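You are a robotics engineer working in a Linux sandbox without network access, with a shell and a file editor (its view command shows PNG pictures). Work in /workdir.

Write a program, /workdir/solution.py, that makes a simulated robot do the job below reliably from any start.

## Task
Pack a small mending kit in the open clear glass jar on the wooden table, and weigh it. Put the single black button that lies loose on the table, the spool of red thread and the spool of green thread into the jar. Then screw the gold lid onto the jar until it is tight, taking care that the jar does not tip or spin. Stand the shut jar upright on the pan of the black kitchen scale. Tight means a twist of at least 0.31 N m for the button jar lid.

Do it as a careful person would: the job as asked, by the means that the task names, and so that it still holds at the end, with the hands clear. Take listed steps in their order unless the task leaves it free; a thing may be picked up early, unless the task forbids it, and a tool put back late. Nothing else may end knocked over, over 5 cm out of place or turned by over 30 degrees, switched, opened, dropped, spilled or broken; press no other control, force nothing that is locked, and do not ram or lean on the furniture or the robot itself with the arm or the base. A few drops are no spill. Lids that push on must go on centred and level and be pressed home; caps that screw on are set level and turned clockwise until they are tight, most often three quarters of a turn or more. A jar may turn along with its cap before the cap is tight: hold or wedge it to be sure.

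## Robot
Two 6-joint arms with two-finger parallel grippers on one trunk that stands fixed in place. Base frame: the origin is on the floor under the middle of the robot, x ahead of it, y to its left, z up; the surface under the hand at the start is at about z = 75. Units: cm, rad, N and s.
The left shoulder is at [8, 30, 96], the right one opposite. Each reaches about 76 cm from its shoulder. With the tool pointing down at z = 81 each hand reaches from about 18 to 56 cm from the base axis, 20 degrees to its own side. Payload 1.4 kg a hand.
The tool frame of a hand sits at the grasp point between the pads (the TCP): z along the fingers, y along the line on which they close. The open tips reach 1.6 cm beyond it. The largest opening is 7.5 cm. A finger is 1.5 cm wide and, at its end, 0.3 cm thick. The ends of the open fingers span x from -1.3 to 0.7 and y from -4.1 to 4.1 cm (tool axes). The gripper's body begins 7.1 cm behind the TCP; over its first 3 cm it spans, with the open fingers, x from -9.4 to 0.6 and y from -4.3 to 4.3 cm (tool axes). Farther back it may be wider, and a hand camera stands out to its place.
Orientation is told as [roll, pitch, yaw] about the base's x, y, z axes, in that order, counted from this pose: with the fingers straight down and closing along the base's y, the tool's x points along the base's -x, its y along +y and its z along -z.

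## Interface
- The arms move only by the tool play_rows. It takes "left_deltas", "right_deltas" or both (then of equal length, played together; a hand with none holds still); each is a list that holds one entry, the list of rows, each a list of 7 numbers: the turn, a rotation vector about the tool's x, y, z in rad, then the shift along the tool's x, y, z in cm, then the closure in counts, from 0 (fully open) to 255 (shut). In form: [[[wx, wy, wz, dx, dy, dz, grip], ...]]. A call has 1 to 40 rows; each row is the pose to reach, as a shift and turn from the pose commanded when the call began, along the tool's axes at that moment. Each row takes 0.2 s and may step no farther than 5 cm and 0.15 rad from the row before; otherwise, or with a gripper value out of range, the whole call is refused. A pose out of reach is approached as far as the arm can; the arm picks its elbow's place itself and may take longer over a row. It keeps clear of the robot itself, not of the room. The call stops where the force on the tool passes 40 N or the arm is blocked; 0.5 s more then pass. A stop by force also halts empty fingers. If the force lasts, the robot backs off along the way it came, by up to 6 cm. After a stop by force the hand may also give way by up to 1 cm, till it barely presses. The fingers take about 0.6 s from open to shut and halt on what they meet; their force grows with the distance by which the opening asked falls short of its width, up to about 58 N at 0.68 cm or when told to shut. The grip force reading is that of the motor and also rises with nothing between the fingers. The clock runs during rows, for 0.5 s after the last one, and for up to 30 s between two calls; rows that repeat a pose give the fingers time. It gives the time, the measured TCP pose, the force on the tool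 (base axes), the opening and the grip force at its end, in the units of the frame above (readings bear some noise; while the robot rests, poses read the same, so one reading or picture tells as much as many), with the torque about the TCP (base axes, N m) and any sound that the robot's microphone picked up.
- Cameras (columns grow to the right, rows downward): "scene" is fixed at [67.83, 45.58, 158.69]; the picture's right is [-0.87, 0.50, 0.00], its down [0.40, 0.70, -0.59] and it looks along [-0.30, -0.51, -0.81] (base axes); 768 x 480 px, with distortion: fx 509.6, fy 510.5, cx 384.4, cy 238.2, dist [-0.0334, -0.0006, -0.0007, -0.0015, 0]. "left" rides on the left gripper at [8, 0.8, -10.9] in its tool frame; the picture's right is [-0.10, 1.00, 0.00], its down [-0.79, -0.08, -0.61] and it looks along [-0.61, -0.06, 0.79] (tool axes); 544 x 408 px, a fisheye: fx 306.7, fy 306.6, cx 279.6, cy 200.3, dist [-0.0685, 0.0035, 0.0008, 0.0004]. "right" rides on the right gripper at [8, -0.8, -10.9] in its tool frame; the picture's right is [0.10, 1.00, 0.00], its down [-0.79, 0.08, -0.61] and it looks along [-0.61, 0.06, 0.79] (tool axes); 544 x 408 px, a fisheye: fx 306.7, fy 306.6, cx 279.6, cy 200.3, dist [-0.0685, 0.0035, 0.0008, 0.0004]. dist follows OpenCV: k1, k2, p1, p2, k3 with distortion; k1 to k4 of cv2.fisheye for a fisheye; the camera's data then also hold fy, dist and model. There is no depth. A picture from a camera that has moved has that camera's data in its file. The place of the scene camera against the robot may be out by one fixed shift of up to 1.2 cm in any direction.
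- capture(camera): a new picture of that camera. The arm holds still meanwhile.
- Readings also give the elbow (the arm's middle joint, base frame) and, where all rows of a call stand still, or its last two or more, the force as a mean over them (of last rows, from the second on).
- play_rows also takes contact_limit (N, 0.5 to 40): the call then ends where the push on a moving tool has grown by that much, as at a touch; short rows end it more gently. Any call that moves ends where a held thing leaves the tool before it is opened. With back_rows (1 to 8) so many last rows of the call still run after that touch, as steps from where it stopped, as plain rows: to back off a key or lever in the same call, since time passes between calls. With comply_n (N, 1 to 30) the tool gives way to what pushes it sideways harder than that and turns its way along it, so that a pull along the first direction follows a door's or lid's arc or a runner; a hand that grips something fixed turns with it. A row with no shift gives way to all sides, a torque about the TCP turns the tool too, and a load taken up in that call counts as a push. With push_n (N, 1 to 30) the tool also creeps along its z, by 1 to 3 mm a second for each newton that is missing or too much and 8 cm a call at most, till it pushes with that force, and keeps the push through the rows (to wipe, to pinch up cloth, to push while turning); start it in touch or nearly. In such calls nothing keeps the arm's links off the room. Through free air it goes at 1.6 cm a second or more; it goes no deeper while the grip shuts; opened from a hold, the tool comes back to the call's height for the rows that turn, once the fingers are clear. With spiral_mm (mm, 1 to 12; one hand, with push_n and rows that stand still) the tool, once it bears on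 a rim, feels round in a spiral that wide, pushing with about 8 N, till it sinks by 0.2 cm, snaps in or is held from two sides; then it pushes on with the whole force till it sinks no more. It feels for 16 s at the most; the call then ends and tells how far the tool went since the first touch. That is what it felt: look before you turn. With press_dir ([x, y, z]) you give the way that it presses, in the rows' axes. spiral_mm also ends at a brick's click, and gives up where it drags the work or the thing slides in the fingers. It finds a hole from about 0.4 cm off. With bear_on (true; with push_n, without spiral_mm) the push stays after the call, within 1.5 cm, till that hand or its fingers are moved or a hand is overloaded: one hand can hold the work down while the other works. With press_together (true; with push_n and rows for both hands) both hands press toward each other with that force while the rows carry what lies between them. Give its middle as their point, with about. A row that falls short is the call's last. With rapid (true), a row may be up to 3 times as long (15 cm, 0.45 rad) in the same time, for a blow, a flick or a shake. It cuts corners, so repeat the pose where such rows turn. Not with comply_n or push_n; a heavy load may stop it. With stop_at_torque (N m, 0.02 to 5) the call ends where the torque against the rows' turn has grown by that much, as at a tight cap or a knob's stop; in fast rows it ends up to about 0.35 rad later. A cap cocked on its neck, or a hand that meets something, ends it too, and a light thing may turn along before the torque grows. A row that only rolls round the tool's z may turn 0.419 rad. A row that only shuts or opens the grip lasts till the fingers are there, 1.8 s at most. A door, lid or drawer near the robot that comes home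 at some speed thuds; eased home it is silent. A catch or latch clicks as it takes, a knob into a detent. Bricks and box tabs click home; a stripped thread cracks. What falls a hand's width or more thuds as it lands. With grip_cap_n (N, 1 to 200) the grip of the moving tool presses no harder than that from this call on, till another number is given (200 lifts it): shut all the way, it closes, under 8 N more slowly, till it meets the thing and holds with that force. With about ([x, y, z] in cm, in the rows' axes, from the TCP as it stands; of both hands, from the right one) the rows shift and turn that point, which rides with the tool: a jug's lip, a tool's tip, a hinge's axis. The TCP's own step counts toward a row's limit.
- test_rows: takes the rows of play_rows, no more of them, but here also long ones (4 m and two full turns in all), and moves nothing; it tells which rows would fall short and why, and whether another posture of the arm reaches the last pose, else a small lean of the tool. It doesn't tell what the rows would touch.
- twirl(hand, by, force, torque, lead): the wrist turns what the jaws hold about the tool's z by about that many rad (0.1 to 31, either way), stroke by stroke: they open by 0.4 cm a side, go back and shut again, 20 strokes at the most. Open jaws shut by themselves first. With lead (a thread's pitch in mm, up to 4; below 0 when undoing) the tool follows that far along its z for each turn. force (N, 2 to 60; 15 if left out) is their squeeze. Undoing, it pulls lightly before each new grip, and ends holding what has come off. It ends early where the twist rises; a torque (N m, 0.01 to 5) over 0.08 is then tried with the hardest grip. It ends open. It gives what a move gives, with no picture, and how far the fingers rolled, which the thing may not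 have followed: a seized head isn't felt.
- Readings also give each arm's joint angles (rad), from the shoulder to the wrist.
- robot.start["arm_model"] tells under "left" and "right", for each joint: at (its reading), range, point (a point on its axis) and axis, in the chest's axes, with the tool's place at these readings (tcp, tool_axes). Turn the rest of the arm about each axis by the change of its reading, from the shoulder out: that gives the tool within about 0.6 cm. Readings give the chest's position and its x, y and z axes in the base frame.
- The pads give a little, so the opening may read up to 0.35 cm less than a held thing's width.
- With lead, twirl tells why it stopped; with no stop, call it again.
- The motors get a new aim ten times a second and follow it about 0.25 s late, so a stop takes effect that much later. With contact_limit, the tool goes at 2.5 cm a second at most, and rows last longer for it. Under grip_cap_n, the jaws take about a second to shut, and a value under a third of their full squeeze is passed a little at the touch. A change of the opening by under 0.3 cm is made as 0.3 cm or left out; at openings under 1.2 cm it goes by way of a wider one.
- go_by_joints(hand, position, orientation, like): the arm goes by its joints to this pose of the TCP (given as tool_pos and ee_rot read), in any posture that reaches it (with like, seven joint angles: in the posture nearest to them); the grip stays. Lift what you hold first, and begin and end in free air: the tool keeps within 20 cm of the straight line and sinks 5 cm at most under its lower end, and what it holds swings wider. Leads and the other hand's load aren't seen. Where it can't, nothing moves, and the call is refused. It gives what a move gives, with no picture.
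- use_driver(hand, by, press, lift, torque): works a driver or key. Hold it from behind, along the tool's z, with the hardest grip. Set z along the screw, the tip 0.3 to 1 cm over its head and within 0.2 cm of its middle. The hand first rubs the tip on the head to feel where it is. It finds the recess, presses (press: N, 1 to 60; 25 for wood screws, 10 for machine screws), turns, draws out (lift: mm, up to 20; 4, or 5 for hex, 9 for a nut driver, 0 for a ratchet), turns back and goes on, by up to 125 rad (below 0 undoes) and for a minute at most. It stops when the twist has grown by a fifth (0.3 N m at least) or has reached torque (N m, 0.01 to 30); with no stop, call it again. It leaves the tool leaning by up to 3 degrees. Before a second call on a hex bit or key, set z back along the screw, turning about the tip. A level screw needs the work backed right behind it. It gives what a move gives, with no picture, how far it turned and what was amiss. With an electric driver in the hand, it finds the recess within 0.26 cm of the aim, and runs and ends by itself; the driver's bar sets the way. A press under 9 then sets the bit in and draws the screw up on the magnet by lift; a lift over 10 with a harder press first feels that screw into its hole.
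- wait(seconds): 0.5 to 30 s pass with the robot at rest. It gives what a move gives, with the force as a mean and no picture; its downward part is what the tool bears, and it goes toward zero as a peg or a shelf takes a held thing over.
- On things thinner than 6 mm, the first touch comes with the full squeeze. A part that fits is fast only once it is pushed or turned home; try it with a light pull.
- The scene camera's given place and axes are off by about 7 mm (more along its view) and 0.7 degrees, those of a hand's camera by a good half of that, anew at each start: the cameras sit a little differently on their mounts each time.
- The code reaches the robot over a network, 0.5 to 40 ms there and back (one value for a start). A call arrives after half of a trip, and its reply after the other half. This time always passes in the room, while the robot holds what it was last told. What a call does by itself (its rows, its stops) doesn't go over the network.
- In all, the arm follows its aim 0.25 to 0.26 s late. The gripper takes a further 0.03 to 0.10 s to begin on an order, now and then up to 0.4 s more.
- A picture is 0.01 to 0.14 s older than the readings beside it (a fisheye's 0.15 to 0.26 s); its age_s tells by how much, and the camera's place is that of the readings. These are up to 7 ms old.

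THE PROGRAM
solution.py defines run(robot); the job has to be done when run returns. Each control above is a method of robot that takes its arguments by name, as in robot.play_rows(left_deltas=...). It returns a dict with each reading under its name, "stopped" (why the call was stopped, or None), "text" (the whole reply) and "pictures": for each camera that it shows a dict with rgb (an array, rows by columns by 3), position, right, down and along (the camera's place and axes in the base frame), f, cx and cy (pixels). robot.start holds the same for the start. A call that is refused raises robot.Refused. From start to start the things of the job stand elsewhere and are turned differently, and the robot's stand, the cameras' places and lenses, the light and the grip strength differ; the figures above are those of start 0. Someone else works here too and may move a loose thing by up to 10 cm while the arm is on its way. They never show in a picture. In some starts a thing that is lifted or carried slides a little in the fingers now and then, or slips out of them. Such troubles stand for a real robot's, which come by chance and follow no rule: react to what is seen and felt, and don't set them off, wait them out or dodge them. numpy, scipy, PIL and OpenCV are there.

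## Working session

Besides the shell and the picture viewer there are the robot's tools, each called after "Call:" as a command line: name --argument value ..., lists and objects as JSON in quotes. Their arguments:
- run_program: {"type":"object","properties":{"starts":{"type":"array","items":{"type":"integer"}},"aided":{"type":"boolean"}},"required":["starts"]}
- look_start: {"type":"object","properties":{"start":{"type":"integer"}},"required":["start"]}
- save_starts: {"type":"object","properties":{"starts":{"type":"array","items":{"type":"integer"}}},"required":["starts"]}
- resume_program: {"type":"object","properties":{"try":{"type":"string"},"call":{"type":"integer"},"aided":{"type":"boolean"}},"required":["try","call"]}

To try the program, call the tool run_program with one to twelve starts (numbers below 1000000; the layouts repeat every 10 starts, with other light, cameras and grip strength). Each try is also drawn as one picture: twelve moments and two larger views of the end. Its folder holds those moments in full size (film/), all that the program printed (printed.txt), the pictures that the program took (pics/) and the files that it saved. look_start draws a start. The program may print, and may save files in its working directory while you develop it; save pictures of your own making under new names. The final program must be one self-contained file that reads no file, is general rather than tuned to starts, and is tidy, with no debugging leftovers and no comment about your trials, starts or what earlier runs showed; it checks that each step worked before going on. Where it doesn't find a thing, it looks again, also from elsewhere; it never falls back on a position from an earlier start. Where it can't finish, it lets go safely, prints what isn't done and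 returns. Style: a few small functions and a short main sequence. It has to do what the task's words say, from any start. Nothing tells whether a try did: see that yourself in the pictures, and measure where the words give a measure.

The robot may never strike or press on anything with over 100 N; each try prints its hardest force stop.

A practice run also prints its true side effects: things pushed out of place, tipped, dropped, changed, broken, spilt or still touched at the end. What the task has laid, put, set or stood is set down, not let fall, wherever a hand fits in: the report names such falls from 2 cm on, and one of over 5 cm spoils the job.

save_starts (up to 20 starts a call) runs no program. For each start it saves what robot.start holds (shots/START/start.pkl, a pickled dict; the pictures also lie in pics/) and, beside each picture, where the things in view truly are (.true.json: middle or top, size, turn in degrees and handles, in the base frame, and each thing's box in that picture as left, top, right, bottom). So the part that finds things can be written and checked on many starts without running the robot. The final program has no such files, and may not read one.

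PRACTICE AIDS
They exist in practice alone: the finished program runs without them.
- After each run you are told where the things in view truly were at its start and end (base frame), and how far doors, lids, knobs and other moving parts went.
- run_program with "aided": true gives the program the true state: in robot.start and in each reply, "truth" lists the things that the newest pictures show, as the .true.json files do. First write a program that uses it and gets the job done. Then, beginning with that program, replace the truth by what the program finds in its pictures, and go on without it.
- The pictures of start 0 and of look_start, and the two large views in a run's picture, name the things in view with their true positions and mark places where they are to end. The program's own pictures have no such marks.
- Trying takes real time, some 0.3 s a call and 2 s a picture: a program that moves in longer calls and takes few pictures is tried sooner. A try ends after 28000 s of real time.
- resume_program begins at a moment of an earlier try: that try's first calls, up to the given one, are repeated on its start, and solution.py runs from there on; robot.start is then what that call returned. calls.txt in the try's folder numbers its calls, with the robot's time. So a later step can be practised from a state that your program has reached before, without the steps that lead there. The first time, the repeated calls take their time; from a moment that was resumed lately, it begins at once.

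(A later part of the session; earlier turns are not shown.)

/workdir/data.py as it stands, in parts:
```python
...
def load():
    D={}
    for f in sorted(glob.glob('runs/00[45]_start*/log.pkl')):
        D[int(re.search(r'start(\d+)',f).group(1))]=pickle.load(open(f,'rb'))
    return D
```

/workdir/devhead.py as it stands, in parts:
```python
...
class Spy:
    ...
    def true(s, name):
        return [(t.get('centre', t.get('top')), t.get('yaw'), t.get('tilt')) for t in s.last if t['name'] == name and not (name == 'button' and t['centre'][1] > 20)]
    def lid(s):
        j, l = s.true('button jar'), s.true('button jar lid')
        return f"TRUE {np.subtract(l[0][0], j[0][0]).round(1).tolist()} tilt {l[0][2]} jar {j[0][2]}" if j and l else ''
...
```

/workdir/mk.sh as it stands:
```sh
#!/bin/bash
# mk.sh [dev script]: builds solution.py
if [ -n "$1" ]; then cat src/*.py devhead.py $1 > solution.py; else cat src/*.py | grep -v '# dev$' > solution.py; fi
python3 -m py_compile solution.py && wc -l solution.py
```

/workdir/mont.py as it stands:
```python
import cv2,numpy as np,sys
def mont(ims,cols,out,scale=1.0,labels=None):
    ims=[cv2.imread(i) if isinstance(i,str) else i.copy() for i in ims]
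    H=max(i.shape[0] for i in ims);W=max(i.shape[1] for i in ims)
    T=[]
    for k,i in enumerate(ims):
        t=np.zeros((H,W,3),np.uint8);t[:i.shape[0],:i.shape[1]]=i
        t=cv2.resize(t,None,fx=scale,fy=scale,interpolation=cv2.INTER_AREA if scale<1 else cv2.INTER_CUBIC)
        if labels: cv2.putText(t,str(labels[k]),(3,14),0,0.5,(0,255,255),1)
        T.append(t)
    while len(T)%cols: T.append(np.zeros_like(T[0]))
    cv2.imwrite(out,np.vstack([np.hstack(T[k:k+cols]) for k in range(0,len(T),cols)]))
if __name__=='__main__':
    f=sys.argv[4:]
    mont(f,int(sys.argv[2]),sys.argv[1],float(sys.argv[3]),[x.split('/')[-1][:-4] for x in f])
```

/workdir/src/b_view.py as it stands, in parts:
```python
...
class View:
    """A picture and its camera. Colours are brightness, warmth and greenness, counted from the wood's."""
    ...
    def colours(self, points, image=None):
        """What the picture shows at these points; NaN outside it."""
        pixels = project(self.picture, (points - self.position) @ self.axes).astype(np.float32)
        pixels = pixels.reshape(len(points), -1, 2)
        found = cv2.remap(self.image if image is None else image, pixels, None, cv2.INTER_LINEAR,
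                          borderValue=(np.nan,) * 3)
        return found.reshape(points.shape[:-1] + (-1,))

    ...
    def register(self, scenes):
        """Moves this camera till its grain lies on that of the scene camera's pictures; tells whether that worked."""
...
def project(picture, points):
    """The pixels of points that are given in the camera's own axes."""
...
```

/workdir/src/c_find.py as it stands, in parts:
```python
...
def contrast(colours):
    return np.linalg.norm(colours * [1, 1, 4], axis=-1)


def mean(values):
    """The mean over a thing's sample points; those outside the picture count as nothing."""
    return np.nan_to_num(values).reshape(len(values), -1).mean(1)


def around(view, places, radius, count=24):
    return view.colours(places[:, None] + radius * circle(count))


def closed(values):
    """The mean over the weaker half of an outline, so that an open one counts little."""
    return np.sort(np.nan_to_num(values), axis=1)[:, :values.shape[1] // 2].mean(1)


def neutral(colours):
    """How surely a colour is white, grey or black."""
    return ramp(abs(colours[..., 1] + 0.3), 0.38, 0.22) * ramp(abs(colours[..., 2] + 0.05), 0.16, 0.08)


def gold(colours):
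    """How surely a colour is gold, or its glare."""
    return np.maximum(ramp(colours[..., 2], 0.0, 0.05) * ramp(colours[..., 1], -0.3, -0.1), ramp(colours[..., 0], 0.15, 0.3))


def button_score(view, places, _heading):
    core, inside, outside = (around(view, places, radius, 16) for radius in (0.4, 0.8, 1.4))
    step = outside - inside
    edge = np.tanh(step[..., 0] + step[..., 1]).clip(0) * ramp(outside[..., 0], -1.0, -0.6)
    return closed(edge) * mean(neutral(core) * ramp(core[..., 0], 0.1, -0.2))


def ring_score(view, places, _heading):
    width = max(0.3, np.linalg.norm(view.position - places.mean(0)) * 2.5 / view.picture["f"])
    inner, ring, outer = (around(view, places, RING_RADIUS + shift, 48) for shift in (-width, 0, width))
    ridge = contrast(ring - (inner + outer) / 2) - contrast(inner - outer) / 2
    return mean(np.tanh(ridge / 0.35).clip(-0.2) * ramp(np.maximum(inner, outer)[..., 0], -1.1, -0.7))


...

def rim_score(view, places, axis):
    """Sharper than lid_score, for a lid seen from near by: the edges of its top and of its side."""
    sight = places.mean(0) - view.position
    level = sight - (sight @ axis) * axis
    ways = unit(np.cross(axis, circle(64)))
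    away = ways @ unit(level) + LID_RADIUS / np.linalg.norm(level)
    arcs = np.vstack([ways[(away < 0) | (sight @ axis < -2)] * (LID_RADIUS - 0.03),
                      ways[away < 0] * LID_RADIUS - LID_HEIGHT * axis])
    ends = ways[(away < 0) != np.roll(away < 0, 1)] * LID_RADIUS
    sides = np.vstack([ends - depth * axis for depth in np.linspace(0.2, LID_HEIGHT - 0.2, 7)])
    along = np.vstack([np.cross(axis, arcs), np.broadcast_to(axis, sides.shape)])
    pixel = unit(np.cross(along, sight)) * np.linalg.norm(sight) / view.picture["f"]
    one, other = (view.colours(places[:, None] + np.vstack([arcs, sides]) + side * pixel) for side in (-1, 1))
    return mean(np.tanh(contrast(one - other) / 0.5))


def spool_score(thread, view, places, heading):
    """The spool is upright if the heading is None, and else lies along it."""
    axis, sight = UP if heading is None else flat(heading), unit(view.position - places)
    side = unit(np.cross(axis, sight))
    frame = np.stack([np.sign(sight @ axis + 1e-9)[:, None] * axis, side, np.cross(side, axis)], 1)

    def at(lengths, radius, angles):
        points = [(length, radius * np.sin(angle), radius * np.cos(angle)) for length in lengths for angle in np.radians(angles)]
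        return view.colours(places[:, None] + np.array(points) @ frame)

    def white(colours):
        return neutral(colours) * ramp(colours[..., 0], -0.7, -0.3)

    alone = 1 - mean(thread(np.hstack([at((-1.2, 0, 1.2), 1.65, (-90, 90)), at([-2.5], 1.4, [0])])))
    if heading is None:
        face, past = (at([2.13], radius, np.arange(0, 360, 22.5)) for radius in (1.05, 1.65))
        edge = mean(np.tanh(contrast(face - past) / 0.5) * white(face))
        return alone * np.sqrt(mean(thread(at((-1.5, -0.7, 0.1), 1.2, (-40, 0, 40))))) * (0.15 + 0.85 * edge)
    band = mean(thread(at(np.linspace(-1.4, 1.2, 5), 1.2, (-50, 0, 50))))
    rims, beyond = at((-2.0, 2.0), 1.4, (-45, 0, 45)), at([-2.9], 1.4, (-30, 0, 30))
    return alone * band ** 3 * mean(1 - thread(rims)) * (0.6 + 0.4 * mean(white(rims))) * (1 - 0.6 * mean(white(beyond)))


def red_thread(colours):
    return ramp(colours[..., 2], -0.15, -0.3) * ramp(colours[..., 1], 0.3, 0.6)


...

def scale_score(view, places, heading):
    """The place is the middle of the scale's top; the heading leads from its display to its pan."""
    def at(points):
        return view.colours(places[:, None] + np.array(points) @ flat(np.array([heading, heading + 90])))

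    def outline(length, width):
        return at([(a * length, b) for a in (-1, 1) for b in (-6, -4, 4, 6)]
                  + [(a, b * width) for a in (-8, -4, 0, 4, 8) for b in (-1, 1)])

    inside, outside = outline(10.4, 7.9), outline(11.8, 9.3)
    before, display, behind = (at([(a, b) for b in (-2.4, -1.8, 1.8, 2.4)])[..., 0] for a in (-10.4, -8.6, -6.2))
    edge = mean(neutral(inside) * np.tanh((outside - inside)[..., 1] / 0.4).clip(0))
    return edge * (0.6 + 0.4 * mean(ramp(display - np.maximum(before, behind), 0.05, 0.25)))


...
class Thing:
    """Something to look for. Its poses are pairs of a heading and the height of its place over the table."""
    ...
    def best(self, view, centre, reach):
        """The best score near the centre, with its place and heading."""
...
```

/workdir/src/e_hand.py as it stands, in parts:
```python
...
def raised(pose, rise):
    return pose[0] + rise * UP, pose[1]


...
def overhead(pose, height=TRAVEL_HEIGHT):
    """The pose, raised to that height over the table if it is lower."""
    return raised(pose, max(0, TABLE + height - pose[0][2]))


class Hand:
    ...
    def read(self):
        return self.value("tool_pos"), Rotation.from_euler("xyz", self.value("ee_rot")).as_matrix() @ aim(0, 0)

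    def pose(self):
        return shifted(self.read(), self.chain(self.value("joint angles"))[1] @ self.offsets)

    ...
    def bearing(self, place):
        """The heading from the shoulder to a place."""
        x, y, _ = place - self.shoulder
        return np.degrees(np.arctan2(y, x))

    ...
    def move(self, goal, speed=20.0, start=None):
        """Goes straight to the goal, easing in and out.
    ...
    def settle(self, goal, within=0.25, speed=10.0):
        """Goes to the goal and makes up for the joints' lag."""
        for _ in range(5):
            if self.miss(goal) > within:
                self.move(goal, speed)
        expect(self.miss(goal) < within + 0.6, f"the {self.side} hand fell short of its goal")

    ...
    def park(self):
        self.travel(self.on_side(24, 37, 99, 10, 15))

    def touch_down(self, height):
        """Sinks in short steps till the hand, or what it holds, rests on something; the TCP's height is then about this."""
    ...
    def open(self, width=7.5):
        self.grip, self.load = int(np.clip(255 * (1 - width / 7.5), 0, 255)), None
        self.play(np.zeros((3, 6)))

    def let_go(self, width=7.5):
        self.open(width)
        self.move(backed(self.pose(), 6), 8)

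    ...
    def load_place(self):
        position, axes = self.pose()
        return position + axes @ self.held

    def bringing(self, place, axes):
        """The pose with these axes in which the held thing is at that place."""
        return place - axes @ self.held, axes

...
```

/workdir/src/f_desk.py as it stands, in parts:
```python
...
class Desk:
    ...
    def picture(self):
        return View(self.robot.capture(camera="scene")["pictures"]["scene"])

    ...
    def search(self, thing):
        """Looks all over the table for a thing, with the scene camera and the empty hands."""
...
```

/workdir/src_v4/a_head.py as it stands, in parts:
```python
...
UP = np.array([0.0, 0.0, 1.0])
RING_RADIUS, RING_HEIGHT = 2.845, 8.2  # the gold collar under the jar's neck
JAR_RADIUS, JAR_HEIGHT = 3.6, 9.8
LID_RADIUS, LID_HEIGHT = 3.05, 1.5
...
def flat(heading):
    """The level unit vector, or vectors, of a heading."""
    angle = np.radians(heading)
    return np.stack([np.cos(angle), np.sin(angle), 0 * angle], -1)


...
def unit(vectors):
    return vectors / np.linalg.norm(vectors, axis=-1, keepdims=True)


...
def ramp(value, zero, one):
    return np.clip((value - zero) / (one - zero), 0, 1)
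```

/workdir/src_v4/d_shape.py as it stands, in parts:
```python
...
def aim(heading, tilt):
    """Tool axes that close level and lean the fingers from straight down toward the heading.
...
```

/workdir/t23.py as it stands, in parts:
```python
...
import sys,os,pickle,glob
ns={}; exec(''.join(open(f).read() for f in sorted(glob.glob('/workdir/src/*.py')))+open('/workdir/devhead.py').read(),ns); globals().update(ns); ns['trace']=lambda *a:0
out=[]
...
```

View /workdir/v/a.png

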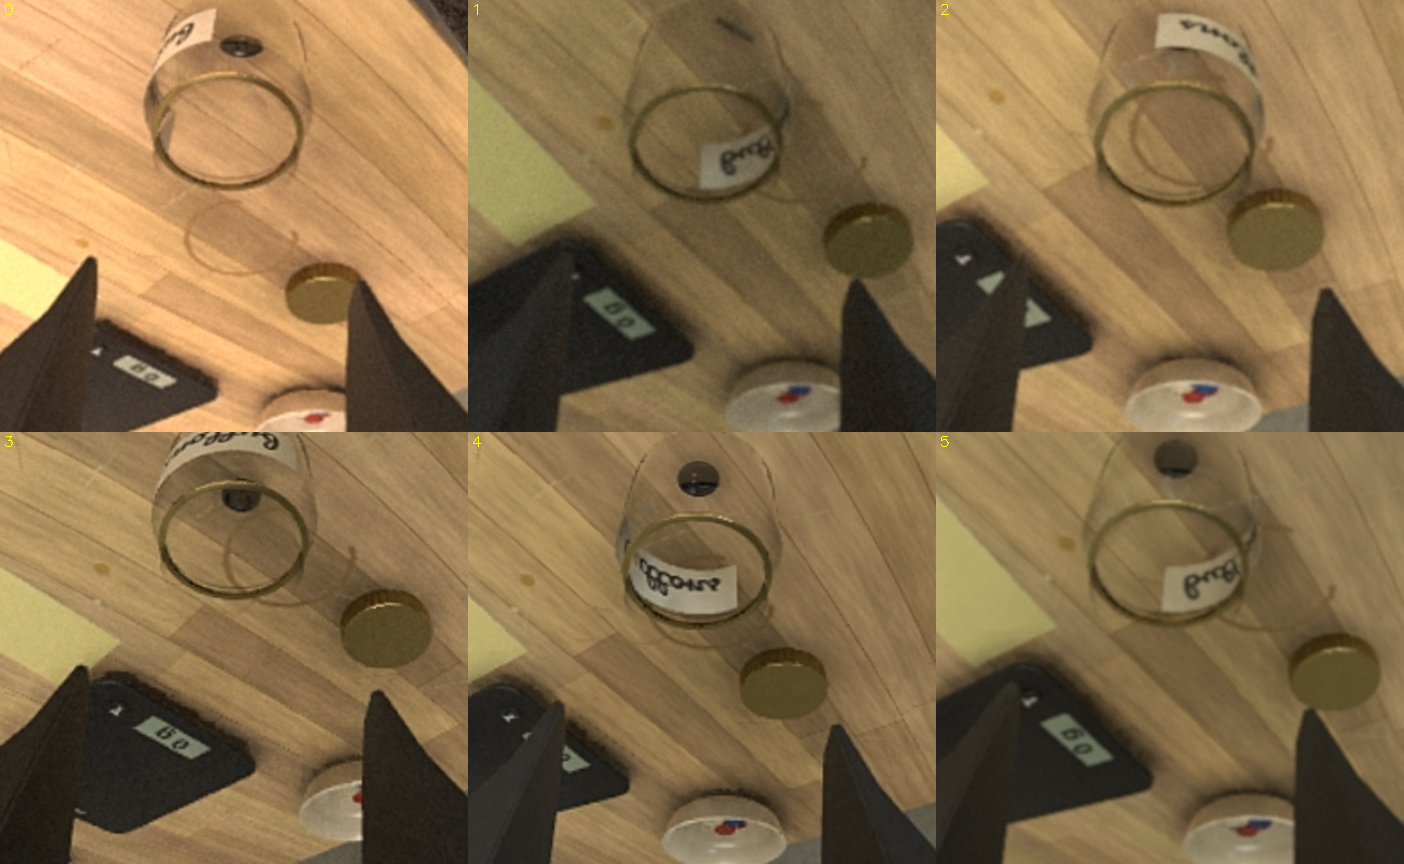

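```bash
cd /workdir && cat > ed.py <<'E'
def sub(f,a,b,n=1):
    f='/workdir/src/'+{'a':'a_head','b':'b_view','c':'c_find','d':'d_shape','e':'e_hand','f':'f_desk','g':'g_job'}[f]+'.py'
    s=open(f).read(); assert s.count(a)>=1,(f,a); open(f,'w').write(s.replace(a,b) if n==0 else s.replace(a,b,n))
def between(f,a,b,new):
    f='/workdir/src/'+{'a':'a_head','b':'b_view','c':'c_find','d':'d_shape','e':'e_hand','f':'f_desk','g':'g_job'}[f]+'.py'
    s=open(f).read(); i=s.index(a); j=s.index(b,i); open(f,'w').write(s[:i]+new+s[j:])
E
python3 - <<'E'
from ed import *
between('c','def ring_score','def rim_score','''def pixel_size(view, places):
    return np.linalg.norm(view.position - places.mean(0)) / view.picture["f"]


def ring_score(view, places, _heading):
    width = max(0.3, 2.5 * pixel_size(view, places))
    inner, ring, outer = (around(view, places, RING_RADIUS + shift, 48) for shift in (-width, 0, width))
    ridge = contrast(ring - (inner + outer) / 2) - contrast(inner - outer) / 2
    return mean(np.tanh(ridge / 0.35).clip(-0.2) * ramp(np.maximum(inner, outer)[..., 0], -1.1, -0.7))


def lid_score(view, places, _heading):
    width = max(0.3, 1.8 * pixel_size(view, places))
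    core, inside, outside = (around(view, places, LID_RADIUS - 0.05 + shift, 48) for shift in (-width - 0.6, -width, width))
    edge = np.tanh((contrast(inside - outside) - contrast(inside - core)) / 0.4).clip(0)
    return mean(gold(core)) * (closed(edge) + mean(edge)) / 2


''')
sub('c','pixel = unit(np.cross(along, sight)) * np.linalg.norm(sight) / view.picture["f"]','pixel = unit(np.cross(along, sight)) * pixel_size(view, places)')
between('c','def spool_score','    alone = 1','''def on_cylinder(view, places, axes, lengths, radius, angles):
    """The colours on a cylinder about each place, at lengths along its axis and angles round from the camera's side."""
    side = unit(np.cross(axes, view.position - places))
    frame = np.stack([np.broadcast_to(axes, side.shape), side, np.cross(side, axes)], 1)
    points = [(length, radius * np.sin(angle), radius * np.cos(angle)) for length in lengths for angle in np.radians(angles)]
    return view.colours(places[:, None] + np.array(points) @ frame)


def spool_score(thread, view, places, heading):
    """The spool is upright if the heading is None, and else lies along it."""
    axis = UP if heading is None else flat(heading)
    at = partial(on_cylinder, view, places, np.outer(np.sign((view.position - places) @ axis + 1e-9), axis))
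''')
sub('c','def gold(colours):','''def white(colours):
    return neutral(colours) * ramp(colours[..., 0], -0.7, -0.3)


def gold(colours):''')
s=open('src/c_find.py').read()
i=s.index('def red_thread'); j=s.index('def scale_score'); blk=s[i:j]
s=s[:i]+'''def fallen_score(view, places, heading):
    """The shut jar lies on its side with the lid toward the heading; the place is the lid's middle."""
    at, arc = partial(on_cylinder, view, places, flat(heading)), np.arange(-75, 76, 15)
    knurls = at((-0.4, 0, 0.4), LID_RADIUS, np.arange(-60, 61, 8))
    inside = np.hstack([at([0.45], 2.9, arc), at((-0.4, 0, 0.4), 2.7, (-90, 90))])
    outside = np.hstack([at([1.05], 2.9, arc), at((-0.4, 0, 0.4), 3.4, (-90, 90))])
    body = np.hstack([at(np.arange(-8.0, -2), radius, (-60, 0, 60)) for radius in (1, 3)])
    contents = mean(np.maximum.reduce([colour(body) for colour in (red_thread, green_thread, white)]))
    return mean(gold(knurls) * ramp(contrast(knurls), 0.2, 0.5)) * mean(np.tanh(contrast(inside - outside) / 0.5)) * ramp(contents, 0, 0.2)


'''+s[j:]
s=s.replace('def button_score',blk+'def button_score')
open('src/c_find.py','w').write(s)
E
cat > x2.py <<'E'

# rehearsal: the shut jar is pushed over before it is weighed
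def topple(desk, phi, where=None):
    hand, jar = desk.left, desk.shut_jar
    desk.right.let_go(); desk.right.park(); desk.loose = []
    if where is not None:
        goal = hand.bringing(np.append(where, jar.place[2]), aim(hand.bearing(np.append(where, 80)), 70))
        hand.settle(raised(hand.pose(), 1.5), 0.5); hand.settle(raised(goal, 1.5), 0.5); hand.touch_down(goal[0][2]); jar.place = hand.load_place()
    hand.let_go()
    axes = aim(hand.bearing(jar.place), 30)
    start = jar.place - 7.5 * flat(phi) + 0.1 * UP, axes
    hand.move(overhead(hand.pose())); hand.move(overhead(start)); hand.open(0); hand.settle(start)
    hand.move((start[0] + 12 * flat(phi), axes), 10); hand.move(overhead(hand.pose())); hand.open()
    desk.robot.wait(seconds=3)
    jar.taken = True
    trace("TOPPLED", phi, where, SPY.lid())
_weigh, ONCE = weigh, []
def weigh(desk):
    if not ONCE:
        ONCE.append(1)
        rng = np.random.default_rng(int(abs(desk.robot.start["pictures"]["scene"]["position"][0]) * 1000))
        topple(desk, rng.uniform(0, 360), np.array([rng.uniform(38, desk.scale.place[0] - 20), rng.uniform(-2, 12)]))
    _weigh(desk)
E
cat > t30.py <<'E'
import pickle,glob,json,numpy as np,sys,re
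exec(''.join(open(f'src/{f}.py').read() for f in('a_head','b_view','c_find')))
def trace(*a):pass
np.set_printoptions(suppress=True,precision=2)
L=pickle.load(open('runs/029_start138/log.pkl','rb'))
P=lambda n:list(L[n-1]['r']['pictures'].values())[0]
S=[View(pickle.load(open('runs/029_start138/start.pkl','rb'))['pictures']['scene']),View(P(5)),View(P(316))]
J=Thing("",fallen_score,0.3,0.8,[(h,JAR_RADIUS) for h in np.arange(0.,360,15)],6.1,7.2)
import time
for n in (9,13,19,23,332,336,342,346,349):
    v=View(P(n)); ok=v.register(S) if n!=349 else 0
    t=time.time(); print(n,ok,'%.2f'%getattr(v,'match',0),J.best(v,np.array([50,-4.]),42),round(time.time()-t,1))
E
python3 t30.py
```

```text
9 True 0.90 (np.float64(0.5461069914315712), array([33.54, 18.53, 78.6 ]), np.float64(312.77777777777777)) 5.1
13 True 0.83 (np.float64(0.5032589781372927), array([ 61.1, -28.9,  78.6]), np.float64(40.55555555555556)) 5.0
19 True 0.89 (np.float64(0.7112324528971388), array([ 43.85, -30.36,  78.6 ]), np.float64(28.333333333333332)) 5.4
23 True 0.86 (np.float64(0.789352551944932), array([ 48.92, -18.89,  78.6 ]), np.float64(292.77777777777777)) 5.2
332 True 0.87 (np.float64(0.7369568633809387), array([ 45.1 , -26.56,  78.6 ]), np.float64(43.88888888888889)) 5.3
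336 True 0.82 (np.float64(0.8598261895057814), array([44.71, -4.58, 78.6 ]), np.float64(113.33333333333333)) 5.5
342 True 0.88 (np.float64(0.46411650176263014), array([ 48.3, -22.5,  78.6]), np.float64(43.333333333333336)) 5.1
346 True 0.80 (np.float64(0.8938075320231174), array([44.5 , -3.87, 78.6 ]), np.float64(292.77777777777777)) 5.1
349 0 0.00 (np.float64(0.8458781163022985), array([ 48.21, -10.71,  78.6 ]), np.float64(185.0)) 4.7
```

```bash
cd /workdir && cat x2.py > x3.py && cat >> x3.py <<'E'

def _weigh(desk):
    desk.search(desk.shut_jar)
    trace("TRUTH", SPY.true('button jar'), SPY.true('button jar lid'))
E
./mk.sh x3.py
```

```text
1169 solution.py
```

Call:
run_program --starts '[101,109,112,125,138,147]' --aided true

```text
start 101: the program ran to its end; ended at 398 s after 286 calls; force stops 0; side effects: button jar tipped; picture: runs/030_start101/film.png
truly, at the start (base frame, cm): button middle [28.6, -16.9, 75.2], turned 157.0 degrees; button jar middle [40.7, 0.9, 79.9], turned 133.0 degrees; thread spool middle [47.1, -18.0, 77.1], turned 128.0 degrees; thread spool middle [29.6, -23.9, 77.1], turned 110.0 degrees; kitchen scale pan top [69.8, 14.8, 76.8], turned -96.0 degrees; button jar lid middle [41.0, 20.0, 75.7], turned -180.0 degrees; button middle [53.7, 34.0, 76.6], turned 116.0 degrees; button middle [53.7, 34.0, 75.9], turned 180.0 degrees; button middle [54.3, 32.9, 76.2], turned -69.0 degrees; button dish middle [55.0, 34.0, 77.1], turned -180.0 degrees; button middle [54.3, 35.1, 76.2], turned 5.0 degrees; button middle [55.7, 32.9, 76.6], turned 42.0 degrees; blank card middle [55.0, -28.0, 75.0], turned -102.0 degrees; button middle [55.7, 35.1, 76.6], turned 79.0 degrees; button middle [55.7, 32.9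, 75.9], turned -143.0 degrees; button middle [56.3, 34.0, 76.2], turned -32.0 degrees
truly, at the end (base frame, cm): button middle [41.4, 15.6, 76.5], turned -172.0 degrees; button jar middle [40.9, 19.9, 78.5], turned -172.0 degrees; thread spool middle [41.6, 18.0, 76.8], turned -170.0 degrees; thread spool middle [40.7, 22.4, 77.1], turned -171.0 degrees; kitchen scale pan top [69.8, 14.8, 76.8], turned -96.0 degrees; button jar lid middle [40.3, 24.4, 78.4], turned -174.0 degrees; button middle [53.7, 34.0, 76.6], turned 116.0 degrees; button middle [53.7, 34.0, 75.9], turned 180.0 degrees; glue stick middle [57.0, -40.0, 79.8], turned -180.0 degrees; button middle [54.3, 35.1, 76.2], turned 5.0 degrees; button middle [54.3, 32.9, 76.2], turned -69.0 degrees; button dish middle [55.0, 34.0, 77.1], turned -180.0 degrees; button middle [55.7, 35.1, 76.6], turned 79.0 degrees; button middle [55.7, 32.9, 76.6], turned 42.0 degrees; button middle [55.7, 32.9, 75.9], turned -143.0 degrees; button middle [56.3, 34.0, 76.2], turned -32.0 degrees
truly, parts that move: kitchen scale tare button slides from 0 (shut) to 2 (open) mm: -0 at the start, -0 to -0 on the way, -0 at the end

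start 109: the program ran to its end; ended at 470 s after 352 calls; force stops 0; side effects: button jar tipped; picture: runs/030_start109/film.png
truly, at the start (base frame, cm): button middle [28.3, 1.9, 75.2], turned -17.0 degrees; button jar middle [47.1, -2.9, 79.9], turned 115.0 degrees; thread spool middle [35.5, -20.1, 77.1], turned 89.0 degrees; thread spool middle [23.1, -26.9, 77.1], turned 86.0 degrees; kitchen scale pan top [69.8, 9.8, 76.8], turned -96.0 degrees; button middle [53.7, 29.0, 76.6], turned 116.0 degrees; button middle [53.7, 29.0, 75.9], turned 180.0 degrees; button middle [54.3, 30.1, 76.2], turned 5.0 degrees; button middle [54.3, 27.9, 76.2], turned -69.0 degrees; button dish middle [55.0, 29.0, 77.1], turned -180.0 degrees; button jar lid middle [41.0, 15.0, 75.7], turned -180.0 degrees; button middle [55.7, 30.1, 76.6], turned 79.0 degrees; button middle [55.7, 27.9, 76.6], turned 42.0 degrees; blank card middle [55.0, -33.0, 75.0], turned -102.0 degrees; button middle [56.3, 29.0, 76.2], turned -32.0 degrees; blank card middle [56.2, -18.5, 75.0], turned -71.0 degrees
truly, at the end (base frame, cm): button middle [46.4, 11.6, 75.7], turned 146.0 degrees; button jar middle [48.6, 12.6, 78.5], turned -61.0 degrees; thread spool middle [46.9, 11.1, 76.7], turned 119.0 degrees; thread spool middle [50.7, 13.9, 77.1], turned 128.0 degrees; kitchen scale pan top [69.8, 9.8, 76.8], turned -96.0 degrees; button middle [53.7, 29.0, 76.6], turned 116.0 degrees; button middle [53.7, 29.0, 75.9], turned 180.0 degrees; button middle [54.3, 30.1, 76.2], turned 5.0 degrees; button dish middle [55.0, 29.0, 77.1], turned -180.0 degrees; button middle [54.3, 27.9, 76.2], turned -69.0 degrees; glue stick middle [57.0, -45.0, 79.8], turned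 -180.0 degrees; button middle [55.7, 30.1, 76.6], turned 79.0 degrees; button middle [55.7, 27.9, 76.6], turned 42.0 degrees; blank card middle [55.0, -33.0, 75.0], turned -102.0 degrees; button middle [56.3, 29.0, 76.2], turned -32.0 degrees; button jar lid middle [52.6, 14.9, 78.4], turned 120.0 degrees
truly, parts that move: kitchen scale tare button slides from 0 (shut) to 2 (open) mm: -0 at the start, -0 to -0 on the way, -0 at the end; label printer power button slides from 0 (shut) to 2 (open) mm: -0 at the start, -0 to -0 on the way, -0 at the end

start 112: the program ran to its end; ended at 437 s after 312 calls; force stops 0; side effects: none; picture: runs/030_start112/film.png
truly, at the start (base frame, cm): button middle [22.4, -21.6, 75.2], turned 33.0 degrees; button jar middle [41.3, -12.4, 79.9], turned 83.0 degrees; thread spool middle [27.6, -9.9, 77.1], turned -178.0 degrees; thread spool middle [30.9, -25.8, 77.1], turned -11.0 degrees; kitchen scale pan top [64.8, 4.8, 76.8], turned -96.0 degrees; button middle [48.7, 24.0, 76.6], turned 116.0 degrees; button middle [49.3, 25.1, 76.2], turned 5.0 degrees; button middle [48.7, 24.0, 75.9], turned 180.0 degrees; button dish middle [50.0, 24.0, 77.1], turned -180.0 degrees; button middle [50.7, 25.1, 76.6], turned 79.0 degrees; button middle [49.3, 22.9, 76.2], turned -69.0 degrees; button middle [50.7, 22.9, 76.6], turned 42.0 degrees; button middle [51.3, 24.0, 76.2], turned -32.0 degrees; blank card middle [50.0, -38.0, 75.0], turned -102.0 degrees; blank card middle [51.2, -23.5, 75.0], turned -71.0 degrees; button jar lid middle [36.0, 10.0, 75.7], turned -180.0 degrees
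truly, at the end (base frame, cm): button middle [50.3, 4.9, 75.6], turned 3.0 degrees; button jar middle [48.3, 4.4, 79.9], turned 105.0 degrees; thread spool middle [47.9, 6.2, 77.5], turned 130.0 degrees; thread spool middle [48.4, 3.9, 81.6], turned 42.0 degrees; kitchen scale pan top [64.8, 4.8, 76.8], turned -96.0 degrees; blank card middle [50.0, -38.0, 75.0], turned -102.0 degrees; button middle [48.7, 24.0, 76.6], turned 116.0 degrees; button middle [49.3, 25.1, 76.2], turned 5.0 degrees; button middle [48.7, 24.0, 75.9], turned 180.0 degrees; button dish middle [50.0, 24.0, 77.1], turned -180.0 degrees; glue stick middle [52.0, -50.0, 79.8], turned -180.0 degrees; button middle [50.7, 25.1, 76.6], turned 79.0 degrees; button middle [49.3, 22.9, 76.2], turned -69.0 degrees; button middle [50.7, 22.9, 76.6], turned 42.0 degrees; button middle [51.3, 24.0, 76.2], turned -32.0 degrees; blank card middle [51.2, -23.5, 75.0], turned -71.0 degrees
truly, parts that move: kitchen scale tare button slides from 0 (shut) to 2 (open) mm: -0 at the start, -0 to -0 on the way, -0 at the end

start 125: the program ran to its end; ended at 400 s after 284 calls; force stops 0; side effects: button jar tipped; picture: runs/030_start125/film.png
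truly, at the start (base frame, cm): button middle [33.3, -20.7, 75.2], turned 94.0 degrees; button jar middle [35.5, -8.7, 79.9], turned 22.0 degrees; thread spool middle [49.5, -30.0, 77.1], turned -13.0 degrees; thread spool middle [31.6, -28.4, 77.1], turned -12.0 degrees; kitchen scale pan top [74.8, 4.8, 76.8], turned -96.0 degrees; button middle [58.7, 24.0, 76.6], turned 116.0 degrees; button middle [59.3, 25.1, 76.2], turned 5.0 degrees; button jar lid middle [46.0, 10.0, 75.7], turned -180.0 degrees; button dish middle [60.0, 24.0, 77.1], turned -180.0 degrees; button middle [59.3, 22.9, 76.2], turned -69.0 degrees; button middle [60.7, 25.1, 76.6], turned 79.0 degrees; blank card middle [60.0, -38.0, 75.0], turned -102.0 degrees; button middle [60.7, 22.9, 76.6], turned 42.0 degrees; blank card middle [61.2, -23.5, 75.0], turned -71.0 degrees; button middle [61.3, 24.0, 76.2], turned -32.0 degrees; glue stick middle [62.0, -50.0, 79.8], turned -180.0 degrees
truly, at the end (base frame, cm): button middle [57.0, -2.8, 76.0], turned 60.0 degrees; button jar middle [57.6, -4.4, 78.5], turned 73.0 degrees; thread spool middle [55.6, -4.1, 76.8], turned 71.0 degrees; thread spool middle [60.1, -4.8, 77.1], turned 76.0 degrees; kitchen scale pan top [74.8, 4.8, 76.8], turned -96.0 degrees; blank card middle [60.0, -38.0, 75.0], turned -102.0 degrees; button middle [58.7, 24.0, 76.6], turned 116.0 degrees; button middle [59.3, 25.1, 76.2], turned 5.0 degrees; button middle [58.7, 24.0, 75.9], turned 180.0 degrees; glue stick middle [62.0, -50.0, 79.8], turned -180.0 degrees; button dish middle [60.0, 24.0, 77.1], turned -180.0 degrees; button middle [59.3, 22.9, 76.2], turned -69.0 degrees
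truly, parts that move: kitchen scale tare button slides from 0 (shut) to 2 (open) mm: -0 at the start, -0 to -0 on the way, -0 at the end; label printer power button slides from 0 (shut) to 2 (open) mm: -0 at the start, -0 to -0 on the way, -0 at the end

start 138: the program ran to its end; ended at 404 s after 296 calls; force stops 0; side effects: button jar tipped; picture: runs/030_start138/film.png
truly, at the start (base frame, cm): button middle [22.0, 7.5, 75.2], turned 132.0 degrees; button jar middle [35.1, 6.7, 79.9], turned -80.0 degrees; thread spool middle [31.7, -23.3, 77.1], turned -35.0 degrees; thread spool middle [22.4, -17.2, 77.1], turned -28.0 degrees; kitchen scale pan top [64.8, 14.8, 76.8], turned -96.0 degrees; button middle [48.7, 34.0, 76.6], turned 116.0 degrees; button middle [49.3, 32.9, 76.2], turned -69.0 degrees; button jar lid middle [36.0, 20.0, 75.7], turned -180.0 degrees; button middle [48.7, 34.0, 75.9], turned 180.0 degrees; button dish middle [50.0, 34.0, 77.1], turned -180.0 degrees; button middle [50.7, 32.9, 76.6], turned 42.0 degrees; button middle [49.3, 35.1, 76.2], turned 5.0 degrees; blank card middle [50.0, -28.0, 75.0], turned -102.0 degrees; button middle [50.7, 35.1, 76.6], turned 79.0 degrees; button middle [51.3, 34.0, 76.2], turned -32.0 degrees; glue stick middle [52.0, -40.0, 79.8], turned -180.0 degrees
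truly, at the end (base frame, cm): button middle [31.5, 4.4, 76.0], turned -83.0 degrees; button jar middle [33.0, 3.4, 78.5], turned -75.0 degrees; thread spool middle [35.0, 4.3, 76.7], turned -77.0 degrees; thread spool middle [30.7, 2.5, 77.1], turned -77.0 degrees; kitchen scale pan top [64.8, 14.8, 76.8], turned -96.0 degrees; glue stick middle [52.0, -40.0, 79.8], turned -180.0 degrees; button middle [48.7, 34.0, 76.6], turned 116.0 degrees; button middle [48.7, 34.0, 75.9], turned 180.0 degrees; button middle [49.3, 35.1, 76.2], turned 5.0 degrees; button dish middle [50.0, 34.0, 77.1], turned -180.0 degrees; button middle [49.3, 32.9, 76.2], turned -69.0 degrees; button middle [50.7, 35.1, 76.6], turned 79.0 degrees; button middle [50.7, 32.9, 76.6], turned 42.0 degrees; button middle [50.7, 32.9, 75.9], turned -143.0 degrees; button middle [51.3, 34.0, 76.2], turned -32.0 degrees; blank card middle [50.0, -28.0, 75.0], turned -102.0 degrees
truly, parts that move: kitchen scale tare button slides from 0 (shut) to 2 (open) mm: -0 at the start, -0 to -0 on the way, -0 at the end

start 147: the program ran to its end; ended at 411 s after 292 calls; force stops 0; side effects: button jar tipped; picture: runs/030_start147/film.png
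truly, at the start (base frame, cm): button middle [37.6, -11.6, 75.2], turned 77.0 degrees; button jar middle [37.8, -3.5, 79.9], turned -36.0 degrees; thread spool middle [47.6, -23.9, 77.1], turned 75.0 degrees; thread spool middle [40.9, -33.7, 77.1], turned 75.0 degrees; kitchen scale pan top [74.8, 4.8, 76.8], turned -96.0 degrees; button middle [58.7, 24.0, 76.6], turned 116.0 degrees; button middle [59.3, 25.1, 76.2], turned 5.0 degrees; button dish middle [60.0, 24.0, 77.1], turned -180.0 degrees; button middle [59.3, 22.9, 76.2], turned -69.0 degrees; button jar lid middle [46.0, 10.0, 75.7], turned -180.0 degrees; button middle [60.7, 25.1, 76.6], turned 79.0 degrees; button middle [60.7, 22.9, 76.6], turned 42.0 degrees; blank card middle [60.0, -38.0, 75.0], turned -102.0 degrees; button middle [61.3, 24.0, 76.2], turned -32.0 degrees; blank card middle [61.2, -23.5, 75.0], turned -71.0 degrees; glue stick middle [62.0, -50.0, 79.8], turned -180.0 degrees
truly, at the end (base frame, cm): button middle [45.8, 6.1, 76.4], turned 149.0 degrees; button jar middle [47.7, 10.0, 78.5], turned -32.0 degrees; thread spool middle [46.3, 8.5, 76.7], turned 148.0 degrees; thread spool middle [49.2, 12.1, 77.1], turned 141.0 degrees; kitchen scale pan top [74.8, 4.8, 76.8], turned -96.0 degrees; button jar lid middle [50.1, 13.8, 78.4], turned -27.0 degrees; blank card middle [60.0, -38.0, 75.0], turned -102.0 degrees; button middle [58.7, 24.0, 76.6], turned 116.0 degrees; button middle [58.7, 24.0, 75.9], turned 180.0 degrees; button middle [59.3, 25.1, 76.2], turned 5.0 degrees; glue stick middle [62.0, -50.0, 79.8], turned -180.0 degrees; button dish middle [60.0, 24.0, 77.1], turned -180.0 degrees; button middle [59.3, 22.9, 76.2], turned -69.0 degrees; button middle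 [60.7, 25.1, 76.6], turned 79.0 degrees; button middle [60.7, 22.9, 76.6], turned 42.0 degrees; button middle [61.3, 24.0, 76.2], turned -32.0 degrees
truly, parts that move: kitchen scale tare button slides from 0 (shut) to 2 (open) mm: -0 at the start, -0 to -0 on the way, -0 at the end; label printer power button slides from 0 (shut) to 2 (open) mm: -0 at the start, -0 to -0 on the way, -0 at the end
```

```bash
cd /workdir; python3 tr.py '030*' 12 | cut -c1-900; cat > t31.py <<'E'
import pickle,glob,json,numpy as np,sys,re
from mont import mont
exec(''.join(open(f'src/{f}.py').read() for f in('a_head','b_view','c_find')))
def trace(*a):pass
np.set_printoptions(suppress=True,precision=2)
TR={'030_start101':((40.9,19.9),(40.3,24.4),(69.8,14.8)),'030_start109':((48.6,12.6),(52.6,14.9),(69.8,9.8)),'030_start125':((57.6,-4.4),(62.1,-5.7),(74.8,4.8)),
'030_start138':((33,3.4),(28.7,2.3),(64.8,14.8)),'030_start147':((47.7,10),(50.1,13.8),(74.8,4.8)),'029_start138':((44.6,0),(46.3,-4.2),(64.8,14.8))}
D=[];ims=[];tags=[]
for d,(j,l,pan) in TR.items():
    L=pickle.load(open(f'runs/{d}/log.pkl','rb'))
    C=[list(x['r']['pictures'].items())[0] for x in L if x['name']=='capture']
    S=[View(pickle.load(open(f'runs/{d}/start.pkl','rb'))['pictures']['scene'])]+[View(p) for c,p in C if c=='scene'][:3]
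    m=re.search(r'find the scale \S+ \[(.*?)\] (\S+)',open(f'runs/{d}/trace.txt').read())
    off=np.array(list(map(float,m.group(1).split())))[:2]+1.8*flat(float(m.group(2)))[:2]-pan
    a=np.subtract(l,j); h=np.degrees(np.arctan2(a[1],a[0])); place=np.append(l+off,78.5)
    for c,p in C[-5:]:
        v=View(p); ok=c=='scene' or v.register(S)
        if not ok: print('unreg',d,c); continue
        D.append((d,c,p,v.position,v.axes,place,h))
        px=project(p,(place-3*flat(h)-v.position)@v.axes).astype(int)
        im=cv2.copyMakeBorder(p['rgb'][...,::-1].copy(),200,200,200,200,0); r=80 if c!='scene' else 50
        px=np.clip(px,-100,[p['rgb'].shape[1]+100,p['rgb'].shape[0]+100])
        ims.append(cv2.resize(im[200+px[1]-r:200+px[1]+r,200+px[0]-r:200+px[0]+r],(240,240))); tags.append(len(D)-1)
pickle.dump(D,open('fallen.pkl','wb'))
mont(ims,5,'v/a.png',1,tags)
E
python3 t31.py
```

```text
== 030_start101  lid 2.6 2.3 -0.0 -0.1 -0.1 -0.2 -0.2 -0.3 twist 268 0.01 0.59 -0.47
   #54 thud | #263 TOPPLED 98.36 [42.74 11.65] TRUE [-0.6, 4.5, -0.1] tilt 91 jar 91 | #286 find shut jar 0.22 [45.35 -12.69 85.15] None 42 | #286 TRUTH [[[40.90 19.90 78.50] -172.00 91]] [[[40.30 24.40 78.40] -174.00 91]]
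== 030_start109  lid 3.1 2.0 0.1 -0.0 -0.1 -0.2 -0.2 -0.2 twist 276 0.01 0.61 -0.50
   #35 find button 0.00 [29.43 2.19 75.20] None 1 | #41 shut right 0.00 42.20 | #43 FAILED fingers missed button | #47 find button 0.00 [26.06 5.51 75.20] None 2.50 | #47 find button 0.13 [21.46 9.70 75.20] None 12 | #68 find button 0.88 [27.60 -4.61 75.20] None 42 | #68 FAILED button keeps moving | #102 thud | #329 TOPPLED 27.72 [46.68 1.16] TRUE [4.0, 2.3, -0.1] tilt 91 jar 91 | #352 find shut jar 0.27 [89.89 -31.77 85.15] None 42 | #352 TRUTH [[[48.60 12.60 78.50] -61.00 91]] [[[52.60 14.90 78.40] 120.00 91]]
== 030_start112  lid 2.7 2.0 0.2 0.1 0.0 -0.1 -0.1 -0.2 twist 268 -0.04 0.53 -0.46
   #31 unregistered right 0 | #31 find button 0.21 [21.60 -22.39 75.20] None 2.50 | #31 find button 0.20 [21.60 -22.39 75.20] None 12 | #52 find button 0.75 [21.33 -22.50 75.20] None 42 | #79 thud | #289 TOPPLED 310.34 [41.49 10.07] TRUE [0.0, 0.0, 4.5] tilt 0 jar 0 | #312 find shut jar 0.89 [47.45 3.73 85.15] None 42 | #312 TRUTH [[[48.30 4.40 79.90] 105.00 0]] []
== 030_start125  lid 2.5 2.2 -0.2 -0.2 -0.3 -0.4 -0.5 -0.5 twist 276 -0.01 0.55 -0.56
   #25 find jar 0.47 [36.33 -9.60 83.20] None 32 | #54 thud | #261 TOPPLED 340.09 [48.08 -1.12] TRUE [4.3, -1.3, 0.0] tilt 90 jar 90 | #284 find shut jar 0.24 [61.74 -1.20 85.15] None 42 | #284 TRUTH [[[57.60 -4.40 78.50] 73.00 90]] []
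== 030_start138  lid 2.5 2.1 0.1 -0.0 -0.1 -0.1 -0.2 -0.3 twist 268 -0.04 0.52 -0.46
   #57 thud | #71 find red 0.00 [30.57 -25.48 77.15] None 1 | #71 FAILED red is not where it was | #75 find red 0.00 [32.07 -23.98 77.15] None 2.50 | #75 find red 0.66 [33.17 -17.17 77.15] None 12 | #75 FAILED red keeps moving | #273 TOPPLED 186.60 [38.93 6.96] TRUE [-4.4, -1.1, -0.1] tilt 91 jar 91 | #296 find shut jar 0.25 [40.02 -13.49 85.15] None 42 | #296 TRUTH [[[33.00 3.40 78.50] -75.00 91]] []
== 030_start147  lid 2.7 2.0 -0.0 -0.1 -0.2 -0.2 -0.3 -0.3 twist 272 0.03 0.51 -0.57
   #53 thud | #236 ! r as arm can: row 1 (row 1: arm can't take that pose from this posture; short by 0. | #269 TOPPLED 68.31 [39.33 2.46] TRUE [2.4, 3.8, -0.1] tilt 91 jar 91 | #292 find shut jar 0.26 [49.70 16.88 85.15] None 42 | #292 TRUTH [[[47.70 10.00 78.50] -32.00 91]] [[[50.10 13.80 78.40] -27.00 91]]
unreg 030_start101 right
```

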